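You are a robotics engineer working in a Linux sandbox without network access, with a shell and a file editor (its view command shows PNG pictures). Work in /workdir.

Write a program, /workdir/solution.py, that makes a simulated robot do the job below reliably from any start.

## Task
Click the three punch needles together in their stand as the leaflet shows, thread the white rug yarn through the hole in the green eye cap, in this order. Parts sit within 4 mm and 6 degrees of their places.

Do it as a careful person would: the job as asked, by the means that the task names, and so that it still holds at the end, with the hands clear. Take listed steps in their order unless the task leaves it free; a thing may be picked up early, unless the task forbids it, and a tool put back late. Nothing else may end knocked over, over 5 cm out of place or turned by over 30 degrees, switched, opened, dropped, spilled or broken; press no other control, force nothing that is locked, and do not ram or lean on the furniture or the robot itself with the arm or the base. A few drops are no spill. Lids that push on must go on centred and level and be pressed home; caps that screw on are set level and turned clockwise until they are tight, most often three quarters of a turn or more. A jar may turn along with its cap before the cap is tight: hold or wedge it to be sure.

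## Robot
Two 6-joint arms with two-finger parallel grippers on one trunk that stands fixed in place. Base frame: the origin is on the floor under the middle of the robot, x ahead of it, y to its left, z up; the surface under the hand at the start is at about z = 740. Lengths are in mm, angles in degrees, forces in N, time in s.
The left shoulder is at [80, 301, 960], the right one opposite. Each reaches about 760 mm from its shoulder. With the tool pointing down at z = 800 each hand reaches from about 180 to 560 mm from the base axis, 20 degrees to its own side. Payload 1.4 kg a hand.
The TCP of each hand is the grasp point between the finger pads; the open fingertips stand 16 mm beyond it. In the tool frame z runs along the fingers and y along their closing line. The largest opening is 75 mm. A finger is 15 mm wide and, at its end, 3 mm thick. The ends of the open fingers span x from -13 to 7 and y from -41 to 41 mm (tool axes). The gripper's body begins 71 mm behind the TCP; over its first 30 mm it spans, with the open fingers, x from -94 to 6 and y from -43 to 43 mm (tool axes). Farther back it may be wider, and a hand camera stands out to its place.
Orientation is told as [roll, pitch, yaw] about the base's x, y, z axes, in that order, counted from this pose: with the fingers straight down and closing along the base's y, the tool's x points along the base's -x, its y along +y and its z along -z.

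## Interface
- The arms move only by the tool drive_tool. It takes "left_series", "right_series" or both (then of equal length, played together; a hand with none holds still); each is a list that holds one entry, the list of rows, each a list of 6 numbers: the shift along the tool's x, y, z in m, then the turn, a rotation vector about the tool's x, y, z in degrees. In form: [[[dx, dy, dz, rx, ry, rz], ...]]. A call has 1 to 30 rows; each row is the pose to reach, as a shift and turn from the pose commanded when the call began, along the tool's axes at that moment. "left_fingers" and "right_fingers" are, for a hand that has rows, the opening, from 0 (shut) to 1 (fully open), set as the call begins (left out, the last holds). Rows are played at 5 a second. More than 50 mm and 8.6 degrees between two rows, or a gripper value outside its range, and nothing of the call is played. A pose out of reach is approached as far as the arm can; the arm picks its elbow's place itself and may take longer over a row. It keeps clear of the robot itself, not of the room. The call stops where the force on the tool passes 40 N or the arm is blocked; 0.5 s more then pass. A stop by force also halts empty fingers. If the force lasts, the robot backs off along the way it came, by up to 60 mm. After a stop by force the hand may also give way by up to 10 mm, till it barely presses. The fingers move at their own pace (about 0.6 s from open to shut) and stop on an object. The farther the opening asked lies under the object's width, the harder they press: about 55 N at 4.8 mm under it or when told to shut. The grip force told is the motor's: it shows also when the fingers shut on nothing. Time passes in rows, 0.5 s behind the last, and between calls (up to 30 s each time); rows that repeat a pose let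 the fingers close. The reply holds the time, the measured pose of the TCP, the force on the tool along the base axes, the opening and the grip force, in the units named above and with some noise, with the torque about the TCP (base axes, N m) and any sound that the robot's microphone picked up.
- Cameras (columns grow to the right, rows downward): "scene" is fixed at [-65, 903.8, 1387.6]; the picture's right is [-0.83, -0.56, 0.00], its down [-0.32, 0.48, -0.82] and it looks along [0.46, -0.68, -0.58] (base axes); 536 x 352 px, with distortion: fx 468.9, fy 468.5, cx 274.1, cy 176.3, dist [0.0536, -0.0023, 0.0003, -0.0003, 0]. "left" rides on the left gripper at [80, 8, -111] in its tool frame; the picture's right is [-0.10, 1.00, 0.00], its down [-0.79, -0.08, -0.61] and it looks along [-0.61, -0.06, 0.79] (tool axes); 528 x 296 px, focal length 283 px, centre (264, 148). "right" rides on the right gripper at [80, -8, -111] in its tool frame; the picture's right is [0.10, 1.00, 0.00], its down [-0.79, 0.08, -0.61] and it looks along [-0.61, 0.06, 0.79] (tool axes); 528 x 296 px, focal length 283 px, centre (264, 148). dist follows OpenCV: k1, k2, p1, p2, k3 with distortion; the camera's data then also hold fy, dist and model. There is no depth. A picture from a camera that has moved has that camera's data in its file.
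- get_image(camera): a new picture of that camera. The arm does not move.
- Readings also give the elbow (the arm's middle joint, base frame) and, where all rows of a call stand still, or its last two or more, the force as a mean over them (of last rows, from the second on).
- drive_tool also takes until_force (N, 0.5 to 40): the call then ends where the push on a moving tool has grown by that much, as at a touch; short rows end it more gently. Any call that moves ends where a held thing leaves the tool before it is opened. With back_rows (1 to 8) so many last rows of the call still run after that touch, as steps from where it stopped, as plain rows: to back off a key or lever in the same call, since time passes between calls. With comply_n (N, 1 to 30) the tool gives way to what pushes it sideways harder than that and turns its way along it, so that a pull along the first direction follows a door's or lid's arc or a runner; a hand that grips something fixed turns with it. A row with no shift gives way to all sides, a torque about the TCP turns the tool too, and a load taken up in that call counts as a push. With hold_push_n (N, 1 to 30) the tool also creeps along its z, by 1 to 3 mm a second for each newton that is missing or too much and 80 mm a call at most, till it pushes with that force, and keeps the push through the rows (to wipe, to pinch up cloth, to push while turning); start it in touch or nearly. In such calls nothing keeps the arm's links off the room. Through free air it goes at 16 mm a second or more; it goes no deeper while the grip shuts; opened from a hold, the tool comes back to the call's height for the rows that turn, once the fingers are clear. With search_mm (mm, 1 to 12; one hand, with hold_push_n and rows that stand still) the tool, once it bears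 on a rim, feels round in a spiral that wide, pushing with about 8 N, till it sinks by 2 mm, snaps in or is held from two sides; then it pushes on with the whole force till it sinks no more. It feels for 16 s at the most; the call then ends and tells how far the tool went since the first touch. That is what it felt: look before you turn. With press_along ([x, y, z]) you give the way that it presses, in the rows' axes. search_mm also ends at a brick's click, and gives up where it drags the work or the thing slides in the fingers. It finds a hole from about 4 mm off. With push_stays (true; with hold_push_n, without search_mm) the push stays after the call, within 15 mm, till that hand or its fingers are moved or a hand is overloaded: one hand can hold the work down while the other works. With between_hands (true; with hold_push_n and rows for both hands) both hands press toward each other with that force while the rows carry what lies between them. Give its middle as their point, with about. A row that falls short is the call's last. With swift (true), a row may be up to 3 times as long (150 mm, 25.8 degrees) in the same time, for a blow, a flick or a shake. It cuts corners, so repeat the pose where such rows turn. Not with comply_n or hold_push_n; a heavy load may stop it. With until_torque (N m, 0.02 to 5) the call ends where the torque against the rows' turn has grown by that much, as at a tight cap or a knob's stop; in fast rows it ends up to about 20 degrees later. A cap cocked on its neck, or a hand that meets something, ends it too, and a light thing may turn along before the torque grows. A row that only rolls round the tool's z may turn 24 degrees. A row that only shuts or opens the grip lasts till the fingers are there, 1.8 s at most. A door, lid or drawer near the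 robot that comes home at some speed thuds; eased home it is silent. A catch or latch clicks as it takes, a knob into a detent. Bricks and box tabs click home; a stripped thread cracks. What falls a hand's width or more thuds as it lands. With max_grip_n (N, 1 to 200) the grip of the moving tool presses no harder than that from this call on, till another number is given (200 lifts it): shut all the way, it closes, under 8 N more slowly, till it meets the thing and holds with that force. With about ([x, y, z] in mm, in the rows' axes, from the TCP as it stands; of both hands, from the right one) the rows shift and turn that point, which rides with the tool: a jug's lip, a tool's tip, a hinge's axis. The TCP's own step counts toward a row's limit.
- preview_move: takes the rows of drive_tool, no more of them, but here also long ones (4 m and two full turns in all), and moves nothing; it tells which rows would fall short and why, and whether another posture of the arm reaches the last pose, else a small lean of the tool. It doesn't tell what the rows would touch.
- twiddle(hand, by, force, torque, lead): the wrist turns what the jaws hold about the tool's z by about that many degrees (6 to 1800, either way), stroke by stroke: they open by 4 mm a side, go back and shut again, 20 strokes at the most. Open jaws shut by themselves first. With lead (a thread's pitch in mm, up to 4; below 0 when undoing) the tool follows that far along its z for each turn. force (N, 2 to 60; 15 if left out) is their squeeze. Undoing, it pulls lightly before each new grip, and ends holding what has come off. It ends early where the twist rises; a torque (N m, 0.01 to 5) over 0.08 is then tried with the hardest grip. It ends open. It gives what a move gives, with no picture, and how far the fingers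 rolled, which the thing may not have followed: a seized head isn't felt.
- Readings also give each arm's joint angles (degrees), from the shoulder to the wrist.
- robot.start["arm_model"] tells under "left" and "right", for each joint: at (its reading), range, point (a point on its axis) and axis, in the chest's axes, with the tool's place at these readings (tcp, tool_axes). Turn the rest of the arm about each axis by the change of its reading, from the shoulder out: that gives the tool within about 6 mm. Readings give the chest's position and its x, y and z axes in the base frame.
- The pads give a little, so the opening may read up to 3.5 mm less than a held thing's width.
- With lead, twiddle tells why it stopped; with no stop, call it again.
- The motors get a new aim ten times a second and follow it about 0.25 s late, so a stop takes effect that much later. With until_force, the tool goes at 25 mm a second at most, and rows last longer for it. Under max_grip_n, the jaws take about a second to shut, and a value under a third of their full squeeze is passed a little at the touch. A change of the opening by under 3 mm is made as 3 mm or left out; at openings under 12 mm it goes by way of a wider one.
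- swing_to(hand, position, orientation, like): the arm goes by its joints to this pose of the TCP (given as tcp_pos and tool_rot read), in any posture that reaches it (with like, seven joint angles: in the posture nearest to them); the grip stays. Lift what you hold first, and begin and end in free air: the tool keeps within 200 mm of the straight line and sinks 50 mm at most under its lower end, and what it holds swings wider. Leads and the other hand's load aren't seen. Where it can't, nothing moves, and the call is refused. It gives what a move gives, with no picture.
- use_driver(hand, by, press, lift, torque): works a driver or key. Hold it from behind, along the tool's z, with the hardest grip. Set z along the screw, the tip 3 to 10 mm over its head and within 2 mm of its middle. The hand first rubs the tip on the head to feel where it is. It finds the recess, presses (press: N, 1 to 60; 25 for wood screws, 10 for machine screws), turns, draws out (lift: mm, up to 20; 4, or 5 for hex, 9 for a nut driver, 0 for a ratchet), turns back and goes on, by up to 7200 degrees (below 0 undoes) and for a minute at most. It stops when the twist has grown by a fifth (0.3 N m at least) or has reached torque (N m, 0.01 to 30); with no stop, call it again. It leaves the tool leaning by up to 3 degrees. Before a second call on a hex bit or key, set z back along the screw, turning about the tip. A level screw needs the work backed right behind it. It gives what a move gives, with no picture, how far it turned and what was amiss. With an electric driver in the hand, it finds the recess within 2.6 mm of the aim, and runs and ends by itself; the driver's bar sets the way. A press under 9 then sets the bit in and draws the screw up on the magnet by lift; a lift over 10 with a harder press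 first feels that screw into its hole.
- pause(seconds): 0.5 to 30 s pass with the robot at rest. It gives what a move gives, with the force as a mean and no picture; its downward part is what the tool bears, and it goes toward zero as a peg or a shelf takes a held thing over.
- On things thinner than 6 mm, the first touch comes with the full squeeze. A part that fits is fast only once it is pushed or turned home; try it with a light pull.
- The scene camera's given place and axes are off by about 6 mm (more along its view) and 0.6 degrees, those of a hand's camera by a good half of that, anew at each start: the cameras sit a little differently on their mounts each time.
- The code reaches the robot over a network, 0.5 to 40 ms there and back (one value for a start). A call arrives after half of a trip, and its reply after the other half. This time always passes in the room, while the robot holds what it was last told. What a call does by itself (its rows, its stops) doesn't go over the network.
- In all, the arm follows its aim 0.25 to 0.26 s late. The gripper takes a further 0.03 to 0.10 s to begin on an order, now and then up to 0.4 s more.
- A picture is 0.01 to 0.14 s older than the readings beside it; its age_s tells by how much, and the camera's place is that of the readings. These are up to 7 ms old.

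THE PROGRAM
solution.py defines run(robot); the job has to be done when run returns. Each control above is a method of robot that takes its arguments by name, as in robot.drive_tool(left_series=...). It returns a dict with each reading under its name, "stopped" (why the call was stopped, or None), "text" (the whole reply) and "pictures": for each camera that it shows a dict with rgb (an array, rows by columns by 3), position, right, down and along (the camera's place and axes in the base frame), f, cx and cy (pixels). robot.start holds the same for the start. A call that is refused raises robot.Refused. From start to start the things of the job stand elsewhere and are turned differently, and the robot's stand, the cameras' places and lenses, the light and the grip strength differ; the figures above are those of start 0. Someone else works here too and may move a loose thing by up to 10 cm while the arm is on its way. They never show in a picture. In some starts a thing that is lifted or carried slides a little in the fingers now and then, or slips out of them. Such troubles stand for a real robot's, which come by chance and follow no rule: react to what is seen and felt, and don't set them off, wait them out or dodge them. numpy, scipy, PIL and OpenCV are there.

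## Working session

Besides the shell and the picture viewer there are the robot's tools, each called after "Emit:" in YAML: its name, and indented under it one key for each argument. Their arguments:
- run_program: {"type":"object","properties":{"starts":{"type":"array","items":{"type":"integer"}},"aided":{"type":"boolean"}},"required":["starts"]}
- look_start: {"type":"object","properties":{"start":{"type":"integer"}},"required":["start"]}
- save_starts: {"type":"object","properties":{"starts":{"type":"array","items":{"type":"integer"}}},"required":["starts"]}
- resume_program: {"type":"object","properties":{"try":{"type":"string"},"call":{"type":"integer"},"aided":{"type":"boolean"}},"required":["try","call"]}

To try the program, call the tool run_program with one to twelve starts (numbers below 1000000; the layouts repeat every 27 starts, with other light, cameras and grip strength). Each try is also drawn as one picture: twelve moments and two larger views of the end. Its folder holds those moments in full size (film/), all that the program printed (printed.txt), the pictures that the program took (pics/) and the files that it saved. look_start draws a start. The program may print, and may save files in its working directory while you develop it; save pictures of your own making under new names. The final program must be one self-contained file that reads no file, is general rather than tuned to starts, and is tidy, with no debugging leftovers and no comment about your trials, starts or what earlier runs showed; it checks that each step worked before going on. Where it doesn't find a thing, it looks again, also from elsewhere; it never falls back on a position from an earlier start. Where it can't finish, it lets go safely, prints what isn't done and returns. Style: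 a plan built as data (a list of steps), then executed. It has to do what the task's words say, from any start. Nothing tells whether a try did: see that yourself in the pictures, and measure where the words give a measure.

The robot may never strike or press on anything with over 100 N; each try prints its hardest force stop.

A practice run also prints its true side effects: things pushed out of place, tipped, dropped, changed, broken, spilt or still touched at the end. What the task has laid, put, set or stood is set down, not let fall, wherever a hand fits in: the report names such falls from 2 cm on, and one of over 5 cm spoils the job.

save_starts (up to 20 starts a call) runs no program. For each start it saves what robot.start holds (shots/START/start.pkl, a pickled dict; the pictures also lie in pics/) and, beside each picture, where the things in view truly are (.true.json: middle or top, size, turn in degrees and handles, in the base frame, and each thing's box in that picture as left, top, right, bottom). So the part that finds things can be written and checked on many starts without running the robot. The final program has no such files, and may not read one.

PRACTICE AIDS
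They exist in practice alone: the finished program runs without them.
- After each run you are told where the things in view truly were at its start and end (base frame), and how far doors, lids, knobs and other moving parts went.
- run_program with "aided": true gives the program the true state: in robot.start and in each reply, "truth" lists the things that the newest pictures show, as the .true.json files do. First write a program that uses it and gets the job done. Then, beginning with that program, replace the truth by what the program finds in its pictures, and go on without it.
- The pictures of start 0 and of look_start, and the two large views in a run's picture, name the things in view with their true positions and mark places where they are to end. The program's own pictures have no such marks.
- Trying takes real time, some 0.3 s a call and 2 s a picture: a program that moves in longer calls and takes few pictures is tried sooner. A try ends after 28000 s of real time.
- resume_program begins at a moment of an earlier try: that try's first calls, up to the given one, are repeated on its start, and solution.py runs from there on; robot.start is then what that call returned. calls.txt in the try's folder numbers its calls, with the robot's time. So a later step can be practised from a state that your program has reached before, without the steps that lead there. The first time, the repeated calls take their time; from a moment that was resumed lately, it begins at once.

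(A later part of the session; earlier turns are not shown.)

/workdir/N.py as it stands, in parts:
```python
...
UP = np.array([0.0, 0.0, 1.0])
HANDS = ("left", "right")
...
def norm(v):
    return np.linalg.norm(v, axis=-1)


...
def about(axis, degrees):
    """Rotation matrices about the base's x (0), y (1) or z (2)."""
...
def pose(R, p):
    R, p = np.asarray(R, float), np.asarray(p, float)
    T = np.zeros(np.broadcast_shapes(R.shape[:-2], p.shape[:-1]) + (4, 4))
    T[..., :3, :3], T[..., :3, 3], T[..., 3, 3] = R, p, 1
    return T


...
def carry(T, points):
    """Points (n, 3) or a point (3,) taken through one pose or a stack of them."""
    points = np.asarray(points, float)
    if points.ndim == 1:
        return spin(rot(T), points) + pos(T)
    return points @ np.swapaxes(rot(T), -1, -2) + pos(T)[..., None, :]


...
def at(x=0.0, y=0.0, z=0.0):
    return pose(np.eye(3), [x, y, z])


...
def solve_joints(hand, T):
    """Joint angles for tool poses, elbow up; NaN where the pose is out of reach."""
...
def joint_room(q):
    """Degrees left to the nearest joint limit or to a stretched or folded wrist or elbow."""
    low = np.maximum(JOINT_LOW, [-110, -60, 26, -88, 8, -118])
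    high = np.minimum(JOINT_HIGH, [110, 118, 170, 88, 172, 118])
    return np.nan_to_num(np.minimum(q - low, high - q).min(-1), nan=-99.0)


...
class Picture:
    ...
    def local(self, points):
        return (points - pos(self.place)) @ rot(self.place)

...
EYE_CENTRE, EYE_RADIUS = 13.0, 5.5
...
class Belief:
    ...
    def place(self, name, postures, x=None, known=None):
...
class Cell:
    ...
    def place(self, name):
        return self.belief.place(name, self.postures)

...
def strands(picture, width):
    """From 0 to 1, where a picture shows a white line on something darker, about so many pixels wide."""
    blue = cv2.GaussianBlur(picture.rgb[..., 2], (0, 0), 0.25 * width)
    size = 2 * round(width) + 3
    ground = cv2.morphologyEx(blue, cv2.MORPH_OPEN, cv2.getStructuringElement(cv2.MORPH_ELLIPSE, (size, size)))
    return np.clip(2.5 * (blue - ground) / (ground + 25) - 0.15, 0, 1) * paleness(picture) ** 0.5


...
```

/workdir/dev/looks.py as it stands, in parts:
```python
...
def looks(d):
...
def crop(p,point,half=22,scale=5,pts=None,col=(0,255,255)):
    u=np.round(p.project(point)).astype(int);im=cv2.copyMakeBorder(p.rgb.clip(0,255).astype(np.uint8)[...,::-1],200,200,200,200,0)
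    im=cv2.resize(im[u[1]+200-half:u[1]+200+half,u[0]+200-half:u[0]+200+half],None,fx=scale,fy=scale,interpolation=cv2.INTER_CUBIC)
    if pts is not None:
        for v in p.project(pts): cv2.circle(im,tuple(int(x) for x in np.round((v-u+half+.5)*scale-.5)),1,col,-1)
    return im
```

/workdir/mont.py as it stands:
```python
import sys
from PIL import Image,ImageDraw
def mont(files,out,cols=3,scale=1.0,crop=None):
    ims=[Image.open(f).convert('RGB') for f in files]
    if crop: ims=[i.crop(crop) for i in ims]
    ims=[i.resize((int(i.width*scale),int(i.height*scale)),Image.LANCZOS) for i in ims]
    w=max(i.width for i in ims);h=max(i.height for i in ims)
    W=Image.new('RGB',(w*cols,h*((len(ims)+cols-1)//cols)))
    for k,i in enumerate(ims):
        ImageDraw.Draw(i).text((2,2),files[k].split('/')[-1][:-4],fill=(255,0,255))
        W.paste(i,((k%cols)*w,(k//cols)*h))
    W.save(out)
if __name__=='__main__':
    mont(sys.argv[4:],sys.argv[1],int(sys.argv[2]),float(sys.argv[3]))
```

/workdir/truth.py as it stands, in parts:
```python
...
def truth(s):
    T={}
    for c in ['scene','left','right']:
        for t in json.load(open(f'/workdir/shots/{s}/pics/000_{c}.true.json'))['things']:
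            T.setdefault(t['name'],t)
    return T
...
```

```bash
cd /workdir && cat src/pa_steps.py src/pb_yarn.py; for f in dev/rec.py dev/trace.py dev/ylib.py dev/exp3.py dev/exp4.py dev/exp5.py dev/looks.py dev/ed.py dev/load.py build.py; do echo "#### $f"; cat $f; done
```

```text
# ---------------------------------------------------------------- taking, seating and clicking a part

ROLLS = np.arange(0.0, 360, 10)
PRESS_FORCES = (5, 9, 12, 15, 17, 19, 21, 24, 27, 30, 30)


def inspect(cell, name, hand):
    """Look at a thing from close above; gives the picture."""
    target, arm = carry(cell.place(name), cell.thing(name).middles().mean(0)), cell.arms[hand]
    cell.park(OTHER[hand])
    for distances, slants in (((150, 190), (0, 10)), ((160, 220), (0, 22)), ((170, 270), (0, 42)), ((190, 400), (0, 60))):
        q, cameras = cell.viewpoints(hand, target, distances, slants)
        if len(q):
            break
    cell.go(hand, q[np.argmin(norm(q - arm.q))])
    picture = cell.look(hand)
    if name in picture.found and THINGS[name].kind == "cap":
        cell.belief.roll(name, eye_roll(picture, cell.place(name))[0])
    return picture


def close_on(cell, name, hand, grip, hold, roll):
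    """Come down round a part, looking at it on the way, and shut the fingers on it."""
    arm = cell.arms[hand]

    def target(height):
        return shifted(rolled(cell.place(name), roll) @ inverse(hold), height * UP)

    cell.park(OTHER[hand])
    arm.set_fingers(grip.opening)
    cell.go(hand, arm.joints_for(target(HOVER)))
    cell.look(hand)
    arm.slide(target(10))
    cell.look(hand)
    arm.slide(target(1), free=False)
    arm.settle(target(0), grip.pad, 1.0)
    arm.set_fingers(0)
    arm.hold_still(2)


def pick(cell, name, grasp):
    hand, arm, grip = grasp.hand, cell.arms[grasp.hand], GRIPS[PARTS[name].kind]
    close_on(cell, name, hand, grip, hold_for(grip, grasp.pitch), grasp.roll)
    hold = inverse(arm.tool) @ rolled(cell.place(name), grasp.roll)
    hold = pose(about(1, math.degrees(math.atan2(hold[0, 2], hold[2, 2]))), pos(hold) * [1, 0, 1])
    cell.belief.put(name, hold, (1, 0.4, 1, 0.7, 3, 0.01), hand)
    arm.slide(shifted(arm.tool, HOVER * UP))
    cell.look(hand)


def seat(cell, name, grasp):
    """Lower a held part onto what it belongs on and let go of it."""
    hand, arm, part = grasp.hand, cell.arms[grasp.hand], PARTS[name]
    scores, _ = seat_options(cell, hand, name, cell.belief.relative(name), ROLLS)
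    scores = ndimage.uniform_filter1d(scores, 3, mode="wrap") * (scores > 0)
    roll = ROLLS[np.argmax(scores * (ROLLS % 180 == grasp.roll % 180) if part.kind == "cap" else scores)]

    def target(height):
        place = rolled(cell.place(support_of(name)) @ seat_on_support(name), roll)
        return shifted(place @ inverse(cell.belief.relative(name)), height * UP)

    def mouth():
        return carry(cell.belief.relative(name), [0, 0, part.stages[0, 0]])

    enter = {"point": NEEDLE[part.colour], "handle": 10, "cap": 7}[part.kind]
    cell.go(hand, arm.joints_for(target(enter + 25)))
    cell.look(hand)
    arm.slide(target(enter + 7))
    for _ in range(2):
        cell.look(hand)
        arm.settle(target(enter + 4), mouth(), 0.8)
    if part.kind == "point":
        arm.slide(target(5), free=False, pace=6)
    else:
        for _ in range(12):
            height = -arm.miss(target(0), mouth())[2]
            if height < 2.2:
                break
            arm.creep(target(max(height - 2.5, 1)), mouth())
    arm.set_fingers(GRIPS[part.kind].opening)
    cell.belief.put(name, seat_on_support(name), (0.3, 0.3, 0.1 if part.kind == "point" else 1, 0.3, 0.3, 0.01), support_of(name))
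    arm.slide(shifted(arm.tool, HOVER * UP))


def plan_press(cell, name):
    """The grasp from above in which pressing down bends an arm least."""
    grip, place, grasps = PRESS_GRIPS[PARTS[name].kind], cell.place(name), []
    for hand, pitch in itertools.product(HANDS, grip.pitches):
        tools = rolled(place, ROLLS) @ inverse(hold_for(grip, pitch))
        scores = ease(cell, hand, tools, grip.opening, [name], ["stand"])[0]
        for roll, score, tool in zip(ROLLS[scores > 0], scores[scores > 0], tools[scores > 0]):
            bend = np.abs(jacobian(hand, cell.arms[hand].joints_for(tool))[2] / STIFFNESS)
            grasps.append(Grasp(hand, pitch, roll, score / (1 + 5 * norm(bend)) / (1 + abs(pitch) / 60)))
    return max(grasps, key=lambda grasp: grasp.score)


def click(cell, name):
    """Press a part home until it is heard to snap in."""
    grasp, grip = plan_press(cell, name), PRESS_GRIPS[PARTS[name].kind]
    arm = cell.arms[grasp.hand]
    close_on(cell, name, grasp.hand, grip, hold_for(grip, grasp.pitch), grasp.roll)
    rest, goal, snaps = arm.aim.copy(), arm.tool, arm.snaps
    for force in PRESS_FORCES:
        arm.lean(force, goal, grip.pad)
        if arm.snaps > snaps:
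            break
    arm.send(np.linspace(arm.aim, rest, 6)[1:])
    arm.set_fingers(grip.opening)
    arm.slide(shifted(arm.tool, HOVER * UP))
# ---------------------------------------------------------------- finding the yarn

YARN_LEVEL = TABLE + 1.5


def strands(picture, width):
    """From 0 to 1, where a picture shows a white line on something darker, about so many pixels wide."""
    blue = cv2.GaussianBlur(picture.rgb[..., 2], (0, 0), 0.25 * width)
    size = 2 * round(width) + 3
    ground = cv2.morphologyEx(blue, cv2.MORPH_OPEN, cv2.getStructuringElement(cv2.MORPH_ELLIPSE, (size, size)))
    return np.clip(2.5 * (blue - ground) / (ground + 25) - 0.15, 0, 1) * paleness(picture) ** 0.5


def follow_strand(value, start, direction, step, most=1000.0):
    """Points along a line on the table, as far as value(points) shows it."""
    path, turns = [start], np.arange(-44.0, 45, 4)
    while len(path) * step < most:
        ways = heading(direction + turns)
        values = value(path[-1] + ways[:, None] * step * np.array([0.7, 1.2, 1.8, 2.5])[:, None])
        k = np.argmax(values.mean(-1) * (1 - (turns / 90) ** 2))
        if values[k].max() < 0.22:
            break
        path.append(path[-1] + step * ways[k])
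        direction += turns[k]
    path = np.array(path)
    return path[:1 + max([0, *np.flatnonzero(value(path) > 0.22)])]


def strand_through(value, seed, step):
    """The whole line that passes through a point."""
    directions = np.arange(0.0, 180, 10)
    probes = seed + heading(directions)[:, None] * step * np.linspace(-3, 3, 9)[:, None]
    direction = directions[value(probes).mean(-1).argmax()]
    return np.vstack([follow_strand(value, seed, direction + 180, step)[:0:-1], follow_strand(value, seed, direction, step)])


def spot_yarn(pictures, shapes):
    """The yarn on the table as a line of points that begins at its free end, or None."""
    total = weights = 0
    for picture in pictures:
        line, weight = in_plan(picture, strands(picture, 2.5), YARN_LEVEL, shapes)
        total, weights = total + weight**2 * line, weights + weight**2
    wood = pale_plan(pictures, TABLE) < -0.2
    plan = (total / (weights + 0.002) * (ndimage.uniform_filter(1.0 * wood, 9) > 0.3)).astype(np.float32)

    def value(points):
        return lookup(plan, (points[..., :2] - PLAN_CORNER) / PLAN_STEP)

    fresh, ends = cv2.GaussianBlur(plan, (0, 0), 1.0), []
    while fresh.max() > 0.2:
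        seed = plan_points(YARN_LEVEL).reshape(-1, 3)[fresh.argmax()]
        line = strand_through(value, seed, 4.0)
        for cell in np.round((line[:, :2] - PLAN_CORNER) / PLAN_STEP).astype(int):
            cv2.circle(fresh, tuple(map(int, cell)), 3, 0, -1)
        for way in (line, line[::-1]) if len(line) > 20 else ():
            ahead = way[0] + heading(bearing(way[0] - way[3]) + np.arange(-60, 61, 15)) * np.array([[[10]], [[20]], [[30]]])
            clear = lookup(wood.astype(np.float32), (ahead[..., :2] - PLAN_CORNER) / PLAN_STEP).mean()
            ends.append((clear**2 * value(way).sum(), way))
    return max(ends, key=lambda end: end[0])[1] if ends else None, plan, ends
#### dev/rec.py
import pickle,sys,time,traceback
sys.path.insert(0,'/workdir/dev')
class Recorder:
    """Logs every call and reply to rec.pkl."""
    def __init__(self,robot):
        self._r=robot;self.start=robot.start;self.Refused=robot.Refused;self._f=open('rec.pkl','wb');self.n=0
        pickle.dump(('start',{},dict(robot.start)),self._f)
    def __getattr__(self,name):
        def call(**kw):
            r=getattr(self._r,name)(**kw);self.n+=1;self.last=r
            pickle.dump((name,kw,dict(r)),self._f);self._f.flush();return r
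        return call
LOG=[None]
def log(*a):
    if LOG[0] is None: LOG[0]=open('log.txt','w')
    with np.printoptions(precision=2,suppress=True,linewidth=220): print(*a,file=LOG[0],flush=True)
class Pick(pickle.Pickler):
    def persistent_id(self,o):
        if isinstance(o,type) and globals().get(o.__name__) is o and o.__module__==Cell.__module__: return 'class:'+o.__name__
        if isinstance(o,Recorder): return 'robot'
class Unpick(pickle.Unpickler):
    def persistent_load(self,k): return self.robot if k=='robot' else globals()[k[6:]]
def checkpoint(cell,name,extra=None):
    with open(f'ck_{name}.pkl','wb') as f: Pick(f).dump((cell.robot.n,cell,extra))
    log('checkpoint',name,'call',cell.robot.n)
def restore(robot,path):
    u=Unpick(open(path,'rb'));u.robot=robot;n,cell,extra=u.load()
    if robot is not None: robot.n=n
    return cell,extra
def tname(n): return 'needle stand' if n=='stand' else n.replace(' point',' needle point').replace(' handle',' needle handle').replace(' cap',' eye cap')
def centre_of(name,T):
    if name=='stand': return carry(T,[0,0,-23])
    st=THINGS[name].stages;return carry(T,[0,0,(st[:,0].min()+st[:,1].max())/2])
def overlay(cell,p,scale=2):
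    im=cv2.resize(np.clip(p.rgb,0,255).astype(np.uint8),None,fx=scale,fy=scale,interpolation=cv2.INTER_CUBIC)
    for n in cell.known():
        T=cell.belief.place(n,p.postures)
        P=np.vstack([d.outline(carry(inverse(T),pos(p.place)))[0] for d in THINGS[n].drums]);P=carry(T,P);P=P[p.shows(P)]
        for u in p.project(P): cv2.circle(im,tuple(int(x) for x in np.round((u+.5)*scale-.5)),0,(255,255,0) if n in p.found else (255,0,255),-1)
    return im[...,::-1]
SHOT=[0]
def shot(cell,p,tag=''):
    SHOT[0]+=1;cv2.imwrite(f'o{SHOT[0]:03d}_{tag}.png',overlay(cell,p))
#### dev/trace.py
def truth_of(cell,name):
    for t in getattr(cell.robot,'last',{}).get('truth',[]) or []:
        if t['name']==tname(name): return t
import copy
LOOKS=[None]
def keep_look(cell,B,p,n):
    if LOOKS[0] is None: LOOKS[0]=open('looks.pkl','wb')
    q=copy.copy(p);q.rgb=p.rgb.astype(np.uint8);q.maps={};q.found={}
    Pick(LOOKS[0]).dump((SHOT[0]+1,n,B,q,cell.furniture,{h:a.gap for h,a in cell.arms.items()},cell.robot.last.get('truth')));LOOKS[0].flush()
DEPTH=[0];FOCUS=['']
def traced(fn,show=True):
    def call(*a,**k):
        args=[x for x in a if isinstance(x,(str,Grasp))];cell=a[0]
        if args and args[0] in THINGS: FOCUS[0]=args[0]
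        log('  '*DEPTH[0]+f'>{fn.__name__}',*[f'{x.hand} p{x.pitch} r{x.roll:.0f} s{x.score:.2f}' if isinstance(x,Grasp) else x for x in args],f'[call {cell.robot.n}]');DEPTH[0]+=1
        try: r=fn(*a,**k)
        except Trouble as e: log('  '*DEPTH[0]+'TROUBLE',e);raise
        finally: DEPTH[0]-=1
        if isinstance(r,Grasp): log('  '*DEPTH[0]+' ->',f'{r.hand} p{r.pitch} r{r.roll:.0f} s{r.score:.2f}')
        return r
    return call
def trace_all(names):
    for n in names: globals()[n]=traced(globals()[n])
    look=Cell.look
    def new_look(cell,hand,*a,**k):
        n=FOCUS[0];before=cell.place(n) if n in cell.known() else None
        B=copy.deepcopy(cell.belief);p=look(cell,hand,*a,**k);keep_look(cell,B,p,n);shot(cell,p,n.replace(' ','_'));msg=''
        if before is not None:
            t=truth_of(cell,n);ts=truth_of(cell,'stand')
            if ts: GAUGE[0]=centre_of('stand',cell.place('stand'))-ts['centre']
            P=cell.place(n);s=p.found.get(n)
            msg=f"{n}: {'%d/%d'%(s.hits,s.looked) if s else '-'} moved {norm(pos(P)-pos(before)):.1f}"
            if t: msg+=f" err {np.round(centre_of(n,P)-GAUGE[0]-t['centre'],1)} tilt {angle_between(P[:3,2],UP):.0f}/{t['tilt']} yaw {t['yaw']:.0f} z {t['centre'][2]:.0f}"
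        log('  '*DEPTH[0]+f'look {SHOT[0]} {hand[0]} found {len(p.found)} missed {p.missed}',msg);return p
    Cell.look=new_look
    lean=Arm.lean
    def new_lean(arm,force,goal,point):
        try: lean(arm,force,goal,point)
        finally: log('  '*DEPTH[0]+f'lean {force} f',arm.force.round(1),'is',(-arm.miss(goal,point)).round(1),'lead',(arm.aim-arm.motor).round(1),'snaps',arm.snaps)
    Arm.lean=new_lean
    creep=Arm.creep
    def new_creep(arm,goal,point=(0,0,0)):
        creep(arm,goal,point)
        if VERBOSE[0]: log('  '*DEPTH[0]+'creep',(-arm.miss(goal,point)).round(1),'f',arm.force.round(1))
    Arm.creep=new_creep
    fingers=Arm.set_fingers
    def new_fingers(arm,opening,**k):
        fingers(arm,opening,**k);log('  '*DEPTH[0]+f'fingers {arm.hand[0]} {opening} -> {arm.gap} f',arm.force.round(1))
    Arm.set_fingers=new_fingers
GAUGE=[np.zeros(3)];VERBOSE=[False]
#### dev/ylib.py
def raw(cell,hand,tag):
    p=cell.snap(hand);SHOT[0]+=1;cv2.imwrite(f'o{SHOT[0]:03d}_{tag}.png',p.rgb[...,::-1].astype(np.uint8));keep_look(cell,cell.belief,p,tag);return p
def near_end(p,line):
    img=strands(p,3*p.f[0]/norm(p.local(line[0])));value=lambda P:lookup(img,p.project(P))*p.shows(P)
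    seeds=line[8]+np.array([(x,y,0) for x in range(-8,9) for y in range(-8,9)]);seed=seeds[value(seeds).argmax()]
    L=strand_through(value,seed,1.5);return min((L,L[::-1]),key=lambda w:norm(w[0]-line[0]))
def view(cell,hand,target,dist,slants,score=None,count=3000):
    q,c=cell.viewpoints(hand,target,dist,slants,count);k=np.argmin(norm(q-cell.arms[hand].q)/100+(score(c) if score else 0));cell.go(hand,q[k])
#### dev/exp3.py
def run(robot):
    robot=Recorder(robot);cell,_=restore(robot,'/workdir/runs/020_start0/ck_blue_handle.pkl')
    trace_all(['inspect','pick','seat','click','plan_press']);VERBOSE[0]=True
    for n in ('blue point','blue handle'): cell.belief.put(n,seat_on_support(n),(.3,.3,.1,.3,.3,.01),support_of(n))
    try:
        for name in ('blue cap',):
            cell.belief.put(name,*resting(PARTS[name],cell.place(name)))
            inspect(cell,name,'left');log('eye',bearing(cell.place(name)[:3,0]));G=plan_grasps(cell,name);pick(cell,name,G[0]);seat(cell,name,G[0]);inspect(cell,name,G[0].hand);log('eye',bearing(cell.place(name)[:3,0]))
            click(cell,name);inspect(cell,name,G[0].hand);log('eye',bearing(cell.place(name)[:3,0]))
            cell.park('left');checkpoint(cell,name.replace(' ','_'))
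    except Exception: log(traceback.format_exc());print(traceback.format_exc()[-300:])
#### dev/exp4.py
def raw(cell,hand,tag):
    p=cell.snap(hand);SHOT[0]+=1;cv2.imwrite(f'o{SHOT[0]:03d}_{tag}.png',p.rgb[...,::-1]);keep_look(cell,cell.belief,p,tag);return p
def near_end(p,line):
    img=strands(p,3*p.f[0]/norm(p.local(line[0])));value=lambda P:lookup(img,p.project(P))*p.shows(P)
    seeds=line[8]+np.array([(x,y,0) for x in range(-8,9) for y in range(-8,9)]);seed=seeds[value(seeds).argmax()]
    L=strand_through(value,seed,1.5);return min((L,L[::-1]),key=lambda w:norm(w[0]-line[0]))
def view(cell,hand,target,dist,slants,score=None,count=3000):
    q,c=cell.viewpoints(hand,target,dist,slants,count);k=np.argmin(norm(q-cell.arms[hand].q)/100+(score(c) if score else 0));cell.go(hand,q[k])
def run(robot):
    robot=Recorder(robot);cell,_=restore(robot,'/workdir/runs/021_start0/ck_blue_cap.pkl');trace_all([]);VERBOSE[0]=True
    try:
        arm=cell.arms['right'];view(cell,'right',np.array([430,-200,742.]),(280,320),(0,15));p=raw(cell,'right','wide')
        line=spot_yarn([p],[])[0];log('end',line[0],len(line))
        view(cell,'right',line[4],(150,180),(0,10));p=raw(cell,'right','close');line=near_end(p,line);log('end',line[0],len(line))
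        OUT=25
        def target(h):
            a,b=line[round(OUT/1.5)],line[round((OUT+14)/1.5)];x=unit(a-b);R=np.column_stack([x,np.cross(-UP,x),-UP])
            return pose(R,(a+b)/2*[1,1,0]+(TABLE+h)*UP)@at(1.2,0,-15.5)
        arm.set_fingers(16);cell.go('right',arm.joints_for(target(35)));p=raw(cell,'right','hover');line=near_end(p,line);log('end',line[0],len(line))
        arm.slide(target(6));p=raw(cell,'right','low');line2=near_end(p,line);log('end',line2[0],len(line2))
        checkpoint(cell,'low',line)
        for h in (3,1,-1,-2,-3,-4):
            arm.creep(target(h));arm.hold_still(3);log(h,'tip z',carry(arm.tool,[0,0,15.5])[2],arm.force)
            if arm.force[2]>4.5: break
        raw(cell,'right','down');arm.set_fingers(0);arm.hold_still(2);raw(cell,'right','shut')
        arm.slide(shifted(arm.tool,60*UP));raw(cell,'right','up');log('gap',arm.gap)
        eye=carry(cell.place('blue cap'),[0,0,EYE_CENTRE]);log('eye',eye)
        T=pose(about(2,-90)@TOOL_DOWN,[380,-60,915]);cell.go('right',arm.joints_for(T));raw(cell,'right','there')
        tip=carry(arm.tool,[12,0,14])
        view(cell,'left',tip,(130,170),(65,90),lambda c:-5*np.abs(c[:,:3,2]@arm.tool[:3,1]),20000);p=raw(cell,'left','side');log('cam',pos(p.place),p.project(tip))
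        checkpoint(cell,'held')
    except Exception: log(traceback.format_exc());print(traceback.format_exc()[-300:])
#### dev/exp5.py
def run(robot):
    robot=Recorder(robot);cell,(d,sp)=restore(robot,'/workdir/runs/024_start0/ck_held.pkl');trace_all([]);VERBOSE[0]=True
    try:
        arm=cell.arms['right'];f=open('/workdir/runs/024_start0/looks.pkl','rb');u=Unpick(f);u.robot=None;k,n,B,p,*_=u.load();p.rgb=p.rgb.astype(np.float32)
        p.place=B.mounts['right'];img=strands(p,7);E=follow_strand(lambda P:lookup(img,p.project(P)),np.array([6.5,0,14.]),0,1.5)[::-1];log(E)
        cap=cell.place('blue cap');eye=carry(cap,[0,0,EYE_CENTRE]);way=d*cap[:3,0];x=unit(E[0]-E[10])
        R=np.column_stack([way,np.cross(-UP,way),-UP])@about(0,sp)@about(2,-0.2*bearing(x));log('bend',bearing(x))
        T=lambda e:pose(R,eye-R@e)
        arm.slide(shifted(T(E[0]),-15*way+2*UP));arm.settle(shifted(T(E[0]),-5*way),E[0],.8,8);raw(cell,'right','at');raw(cell,'left','at')
        for e in E[[2,5,8,11,len(E)-3]]: arm.creep(T(e),e)
        raw(cell,'right','in');raw(cell,'left','in');checkpoint(cell,'in',(d,sp))
        arm.set_fingers(8);raw(cell,'right','let');arm.slide(arm.tool@at(-8,0,-30));raw(cell,'left','back');robot.pause(seconds=30);raw(cell,'left','wait');robot.pause(seconds=30);raw(cell,'left','wait');raw(cell,'right','wait');checkpoint(cell,'let',(d,sp))
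    except Exception: log(traceback.format_exc());print(traceback.format_exc()[-300:])
#### dev/looks.py
from load import *
import N
class Un(pickle.Unpickler):
    def persistent_load(self,k): return None if k=='robot' else getattr(N,k[6:])
class FakeArm: pass
def looks(d):
    f=open(f'/workdir/runs/{d}/looks.pkl','rb')
    while True:
        try: k,n,B,p,furn,gaps,T=Un(f).load()
        except EOFError: return
        cell=Cell.__new__(Cell);cell.belief=B;cell.furniture=furn;cell.arms={};cell.rng=np.random.default_rng(0)
        for h in HANDS:
            a=FakeArm();a.q=p.postures[h];a.gap=gaps[h];a.tool=B.tool(h,a.q);cell.arms[h]=a
        p.rgb=p.rgb.astype(np.float32);p.after=p.place;cell.situate(p)
        yield k,n,cell,p,{t['name']:t for t in T or []}
def crop(p,point,half=22,scale=5,pts=None,col=(0,255,255)):
    u=np.round(p.project(point)).astype(int);im=cv2.copyMakeBorder(p.rgb.clip(0,255).astype(np.uint8)[...,::-1],200,200,200,200,0)
    im=cv2.resize(im[u[1]+200-half:u[1]+200+half,u[0]+200-half:u[0]+200+half],None,fx=scale,fy=scale,interpolation=cv2.INTER_CUBIC)
    if pts is not None:
        for v in p.project(pts): cv2.circle(im,tuple(int(x) for x in np.round((v-u+half+.5)*scale-.5)),1,col,-1)
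    return im
#### dev/ed.py
def sub(f,a,b,n=1):
    f=f if '/' in f else 'src/'+[x for x in __import__('os').listdir('src') if x.startswith(f)][0]
    s=open(f).read();assert a in s,(f,a);open(f,'w').write(s.replace(a,b,n))
def between(f,a,b,new):
    f=f if '/' in f else 'src/'+[x for x in __import__('os').listdir('src') if x.startswith(f)][0]
    s=open(f).read();i=s.index(a);j=s.index(b,i+1) if b else len(s);open(f,'w').write(s[:i]+new+s[j:])
#### dev/load.py
import sys;sys.path.insert(0,'/workdir');sys.path.insert(0,'/workdir/dev')
from N import *
import pickle
np.set_printoptions(precision=2,suppress=True,linewidth=220)
def records(d):
    f=open(f'/workdir/runs/{d}/rec.pkl','rb')
    while True:
        try: yield pickle.load(f)
        except Exception: return
import truth as TR,time
class Still:
    def __init__(self,d): self.start=next(records(d))[2]
def load_survey(d):
    cell=Cell(Still(d));pics=[]
    for D in pickle.load(open(f'/workdir/runs/{d}/survey.pkl','rb')):
        p=Picture.__new__(Picture);p.__dict__.update(D);p.rgb=p.rgb.astype(np.float32);pics.append(p)
    return cell,pics
def tname(n): return 'needle stand' if n=='stand' else n.replace(' point',' needle point').replace(' handle',' needle handle').replace(' cap',' eye cap')
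def centre_of(name,T):
    if name=='stand': return carry(T,[0,0,-23])
    st=THINGS[name].stages;return carry(T,[0,0,(st[:,0].min()+st[:,1].max())/2])
def draw(cell,p,names=None,scale=2,edges=True):
    im=cv2.resize(np.clip(p.rgb,0,255).astype(np.uint8),None,fx=scale,fy=scale,interpolation=cv2.INTER_CUBIC)
    for n in names or cell.known():
        T=cell.belief.place(n,p.postures)
        P=np.vstack([d.outline(carry(inverse(T),pos(p.place)))[0] for d in THINGS[n].drums]);P=carry(T,P);P=P[p.shows(P)]
        for u in p.project(P): cv2.circle(im,tuple(int(x) for x in np.round((u+.5)*scale-.5)),0,(255,255,0) if n in p.found else (255,0,255),-1)
    return im[...,::-1]
#### build.py
import glob,sys,re
def source(upto=None):
    return '\n\n'.join(open(f).read().rstrip('\n')+'\n' for f in sorted(glob.glob('/workdir/src/p*.py')))
if __name__=='__main__':
    src=source()
    open('/workdir/N.py','w').write(src)
    if len(sys.argv)>1 and sys.argv[1]=='final': open('/workdir/solution.py','w').write(src)
    elif len(sys.argv)>1: open('/workdir/solution.py','w').write(src+'\n\n'+open('/workdir/dev/rec.py').read()+'\n\n'+'\n\n'.join(open(f).read() for f in sys.argv[1:]))
```

View /workdir/start0/pics/000_scene.png

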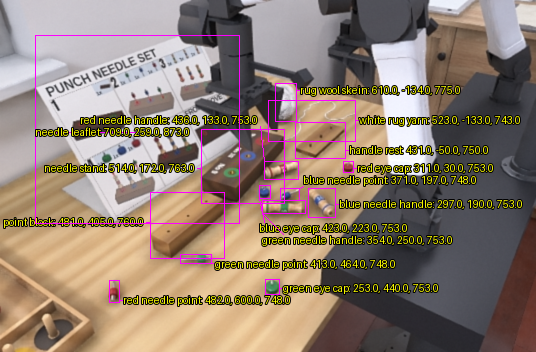

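```bash
cd /workdir && ls runs/026_start0 && cat runs/026_start0/log.txt && cat runs/026_start0/printed.txt | tail -40; cat dev/t_feed.py; cat truth.py
```

```text
calls.txt
ck_in.pkl
ck_let.pkl
film
film.png
log.txt
looks.pkl
o001_at.png
o002_at.png
o003_in.png
o004_in.png
o005_let.png
o006_back.png
o007_wait.png
o008_wait.png
o009_wait.png
pics
printed.txt
rec.pkl
solution.py
[[29.57 -5.21 14.  ]
 [28.24 -4.51 14.  ]
 [26.92 -3.8  14.  ]
 [25.59 -3.1  14.  ]
 [24.22 -2.49 14.  ]
 [22.81 -1.98 14.  ]
 [21.37 -1.56 14.  ]
 [19.91 -1.25 14.  ]
 [18.44 -0.94 14.  ]
 [16.97 -0.63 14.  ]
 [15.49 -0.42 14.  ]
 [13.99 -0.31 14.  ]
 [12.49 -0.31 14.  ]
 [10.99 -0.31 14.  ]
 [ 9.49 -0.21 14.  ]
 [ 8.   -0.1  14.  ]
 [ 6.5   0.   14.  ]]
bend -18.798703379231448
creep [ 0.2 -0.6  0.9  0.1 -0.   2.2] f [-2.8 -3.6  1.2]
creep [ 0.2  1.3  1.3 -0.  -0.1  2.6] f [-2.2 -4.   1.5]
creep [ 1.1  0.1 -0.2  0.2  0.5  2. ] f [ 0.2 -0.1  0. ]
creep [0.7 1.5 0.7 0.2 0.2 2.5] f [-0.2 -0.6  0.7]
creep [ 0.1 -1.  -1.2  0.3  0.   2.2] f [-0.7 -1.6  2.1]
creep [-1.1  0.4 -0.7  0.2 -0.2  2.7] f [1.1 1.1 0.3]
creep [-1.1 -1.2 -0.9  0.8 -0.2  2.3] f [2.1 2.3 1. ]
creep [-0.3  0.2  0.5  0.7 -0.1  2.3] f [-2.8 -2.8  0.8]
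creep [ 0.1 -0.8  0.5  0.1 -0.2  0. ] f [-3.2 -6.6  2.2]
creep [-0.4  0.3 -0.3 -0.2  0.7  0.9] f [-3.4 -5.6  1.8]
creep [-0.1 -0.2  0.4  0.4  0.1  1.9] f [-4.3 -3.3  1.2]
creep [ 1.3 -1.2 -0.5  0.2 -0.2 -0.3] f [-0.9 -1.8  1.2]
creep [-0.8  0.1 -0.2  0.4 -0.   1.7] f [-0.4 -1.9  1.6]
checkpoint in call 235
fingers r 8 -> 8.2 f [-1.6 -2.4  1.3]
checkpoint let call 244
from load import *
def tool_for(eye,way,spin_,pitch,out=20):
    R=np.column_stack([way,np.cross(-UP,way),-UP]);return pose(R,eye)@pose(about(0,spin_)@about(1,pitch),np.zeros(3))@at(-6-out,0,-14)
S=np.arange(-90,91,10.)
for s in range(27):
    st=TR.truth(s)['needle stand'];P=pose(about(2,st['yaw']),st['centre']);eye=carry(P,[75,8,0]);eye[2]=904;o=f'{s:2d} '
    for hand in HANDS:
        for d in (-1,1):
            q=np.array([solve_joints(hand,tool_for(eye,d*P[:3,0],S,0,out)) for out in (0,35)]);r=joint_room(q).min(0)
            o+=hand[0]+('in ' if d<0 else 'out')+' '+''.join('#' if x>10 else '+' if x>3 else '.' for x in r)+'  '
    print(o)
import json,pickle,numpy as np
def truth(s):
    T={}
    for c in ['scene','left','right']:
        for t in json.load(open(f'/workdir/shots/{s}/pics/000_{c}.true.json'))['things']:
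            T.setdefault(t['name'],t)
    return T
def start(s): return pickle.load(open(f'/workdir/shots/{s}/start.pkl','rb'))
```

```bash
cd /workdir && python3 mont.py v/m.png 3 1 runs/026_start0/o00{1,2,3,4,5,6,7,8,9}_*.png; cat runs/026_start0/calls.txt | tail -30; python3 -c "
import truth
T=truth.truth(0)
for k in ['white rug yarn','rug wool skein','green eye cap']: print(T[k])"
```

```text
215 320.1 s drive_tool
216 320.1 s get_image
217 320.1 s get_image
218 321.5 s drive_tool
219 322.2 s drive_tool
220 323.0 s drive_tool
221 323.7 s drive_tool
222 324.4 s drive_tool
223 325.1 s drive_tool
224 325.9 s drive_tool
225 326.6 s drive_tool
226 327.3 s drive_tool
227 327.3 s get_image
228 327.4 s get_image
229 328.1 s drive_tool
230 328.8 s drive_tool
231 329.5 s drive_tool
232 330.3 s drive_tool
233 331.0 s drive_tool
234 331.0 s get_image
235 331.0 s get_image
236 331.9 s drive_tool
237 332.0 s get_image
238 333.7 s drive_tool
239 333.7 s get_image
240 364.2 s pause
241 364.2 s get_image
242 394.8 s pause
243 394.8 s get_image
244 394.8 s get_image
{'name': 'white rug yarn', 'centre': [523.0, -133.0, 743.0], 'corners': [[603.0, -63.0, 756.0], [523.0, 10.0, 741.0], [424.0, -241.0, 741.0], [534.0, -262.0, 741.0]], 'top_z': 773.0, 'box': [268, 100, 355, 141]}
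{'name': 'rug wool skein', 'centre': [610.0, -134.0, 775.0], 'size': [147.0, 78.0, 70.0], 'yaw': -60.0, 'tilt': 0, 'foot_top_z': [740.0, 810.0], 'box': [275, 83, 296, 121]}
{'name': 'green eye cap', 'centre': [253.0, 440.0, 753.0], 'size': [25.0, 25.0, 26.0], 'yaw': 20.0, 'tilt': 0, 'foot_top_z': [740.0, 766.0], 'box': [265, 279, 279, 294]}
```

View /workdir/v/m.png

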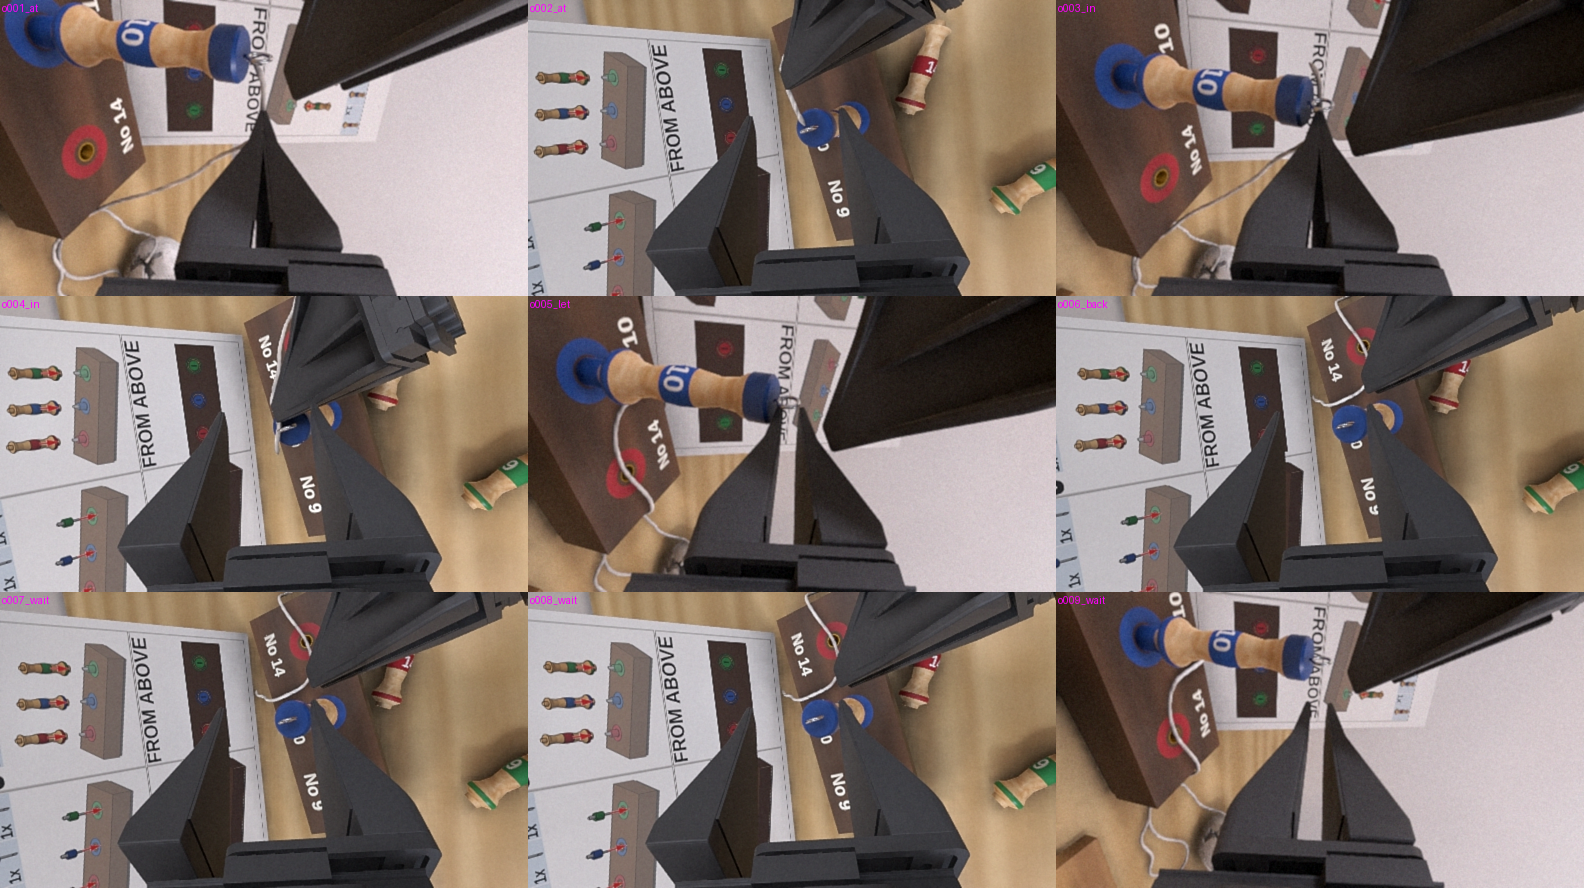

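```bash
cd /workdir && export OMP_NUM_THREADS=1 OPENBLAS_NUM_THREADS=1 && python3 build.py && cat > dev/t_feed2.py <<'E'
from load import *
S=np.arange(-90,91,15.)
G=np.array(list(itertools.product(S,(-20,-10,0,10,20),(-5,0,10,20),(0,15,30))))
for s in range(27):
    T=TR.truth(s);st=T['needle stand'];P=pose(about(2,st['yaw']),st['centre']);eye=carry(P,[75,8,0]);eye[2]=904;sk=np.array(T['rug wool skein']['centre'])
    o=f'{s:2d} yaw {st["yaw"]:5.0f} eye {eye[0]:4.0f},{eye[1]:4.0f} sk {norm((eye-sk)[:2]):4.0f} '
    for hand in HANDS:
        for d in (-1,1):
            way=d*P[:3,0];R=np.column_stack([way,np.cross(-UP,way),-UP])
            Y=pose(R@about(2,G[:,1])@about(1,-G[:,2])@about(0,G[:,0]),eye)
            q=np.array([solve_joints(hand,Y@at(x=-out)@pose(about(1,G[:,3]),np.zeros(3))@at(0,0,-14)) for out in (8,45)]);r=joint_room(q).min(0)
            r=r.reshape(len(S),-1).max(1)
            o+=hand[0]+('in ' if d<0 else 'out')+' '+''.join('#' if x>10 else '+' if x>3 else '.' for x in r)+'  '
    print(o)
E
cd dev && python3 t_feed2.py
```

```text
 0 yaw    98 eye  496, 245 sk  396 lin  .....########  lout #######......  rin  ..........+##  rout ####.........  Traceback (most recent call last):
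  File "/workdir/dev/t_feed2.py", line 5, in <module>
    T=TR.truth(s);st=T['needle stand'];P=pose(about(2,st['yaw']),st['centre']);eye=carry(P,[75,8,0]);eye[2]=904;sk=np.array(T['rug wool skein']['centre'])
                                                                                                                            ~^^^^^^^^^^^^^^^^^^
KeyError: 'rug wool skein'
```

```bash
cd /workdir/dev && export OMP_NUM_THREADS=1 OPENBLAS_NUM_THREADS=1 && sed -i "s/sk=np.array(T\['rug wool skein'\]\['centre'\])/sk=np.array(T.get('rug wool skein',{'centre':[np.nan]*3})['centre'])/" t_feed2.py && python3 t_feed2.py
```

```text
 0 yaw    98 eye  496, 245 sk  396 lin  .....########  lout #######......  rin  ..........+##  rout ####.........  
 1 yaw    -7 eye  525, 217 sk  nan lin  .+#########+.  lout ##..........#  rin  ###..........  rout .........####  
 2 yaw    -1 eye  535,  86 sk  nan lin  .......######  lout ###+.........  rin  ####.........  rout .......+#####  
 3 yaw   -53 eye  411, 132 sk  nan lin  .########+...  lout ...+++..+###+  rin  #######......  rout .......######  
 4 yaw    12 eye  419, 225 sk  491 lin  ...#########.  lout ++#+....+....  rin  ####.........  rout ........#####  
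 5 yaw   -90 eye  454, 155 sk  338 lin  #######......  lout ....+########  rin  ######.......  rout .........####  
 6 yaw   -90 eye  454,  55 sk  294 lin  #######......  lout ....+########  rin  #######......  rout .......######  
 7 yaw   -92 eye  496,   5 sk  nan lin  ######.......  lout .....+#######  rin  #######+.....  rout .......######  
 8 yaw    76 eye  352, 250 sk  nan lin  .....#######+  lout +#######.....  rin  .............  rout ##+.........#  
 9 yaw   -89 eye  446,  95 sk  327 lin  #######......  lout ....+########  rin  #######......  rout ........#####  
10 yaw   162 eye  348,  79 sk  524 lin  .+#......+...  lout ..+#########.  rin  .....########  rout #######......  
11 yaw   -90 eye  454,  55 sk  335 lin  #######......  lout ....+########  rin  #######......  rout .......######  
12 yaw   -87 eye  468, 162 sk  nan lin  #######......  lout ....+########  rin  ######.......  rout .........####  
13 yaw   -18 eye  563, 169 sk  332 lin  .+###........  lout #+.........##  rin  ###..........  rout ........+####  
14 yaw     1 eye  592, 136 sk  nan lin  ........+###+  lout ###.........+  rin  +#...........  rout ........+####  
15 yaw   -90 eye  554, 105 sk  nan lin  ######.......  lout ......#######  rin  #####+.......  rout .........####  
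16 yaw   -84 eye  510,  12 sk  nan lin  ######.......  lout ......#######  rin  #######......  rout .......######  
17 yaw   -90 eye  504,  55 sk  286 lin  ######.......  lout ......#######  rin  #######......  rout ........#####  
18 yaw   -90 eye  504, 155 sk  258 lin  #######......  lout .....+#######  rin  #####........  rout .........####  
19 yaw   -90 eye  454, 155 sk  295 lin  #######......  lout ....+########  rin  ######.......  rout .........####  
20 yaw    17 eye  467, 337 sk  393 lin  ..##########.  lout #+..........+  rin  .............  rout ..........###  
21 yaw   -87 eye  518,   3 sk  nan lin  ######.......  lout .....+#######  rin  ######+......  rout .......+#####  
22 yaw   -90 eye  477, 161 sk  348 lin  #######......  lout ....+########  rin  #####+.......  rout .........####  
23 yaw  -179 eye  386, 160 sk  342 lin  .+++...+++.+.  lout ...#########.  rin  ......#######  rout #####........  
24 yaw   -87 eye  449,  59 sk  322 lin  #######......  lout .....########  rin  #######......  rout .......######  
25 yaw   -90 eye  504, 205 sk  nan lin  #######......  lout .....########  rin  #####........  rout ..........###  
26 yaw    83 eye  374, 410 sk  nan lin  .....########  lout ++#######+...  rin  .............  rout ##...........  
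```

```bash
cd /workdir/dev && export OMP_NUM_THREADS=1 OPENBLAS_NUM_THREADS=1 && cat > t_z.py <<'E'
from looks import *
ims=[]
for k,n,cell,p,T in looks('026_start0'):
    if k>5: break
    cap=cell.place('blue cap');eye=carry(cap,[0,0,EYE_CENTRE]);w=3*p.f[0]/norm(p.local(eye))
    a=crop(p,eye,52,4);S=strands(p,w);keep=p.rgb;p.rgb=np.dstack([S*255]*3);b=crop(p,eye,52,4);p.rgb=keep
    ims.append(np.vstack([a,b]));print(k,n,p.camera,w)
cv2.imwrite('../v/m.png',np.hstack(ims[:4]))
E
python3 t_z.py
```

```text
2 at right 6.468612170342343
3 at left 4.830331884158854
4 in right 5.986604115044108
5 in left 4.828874153855663
```

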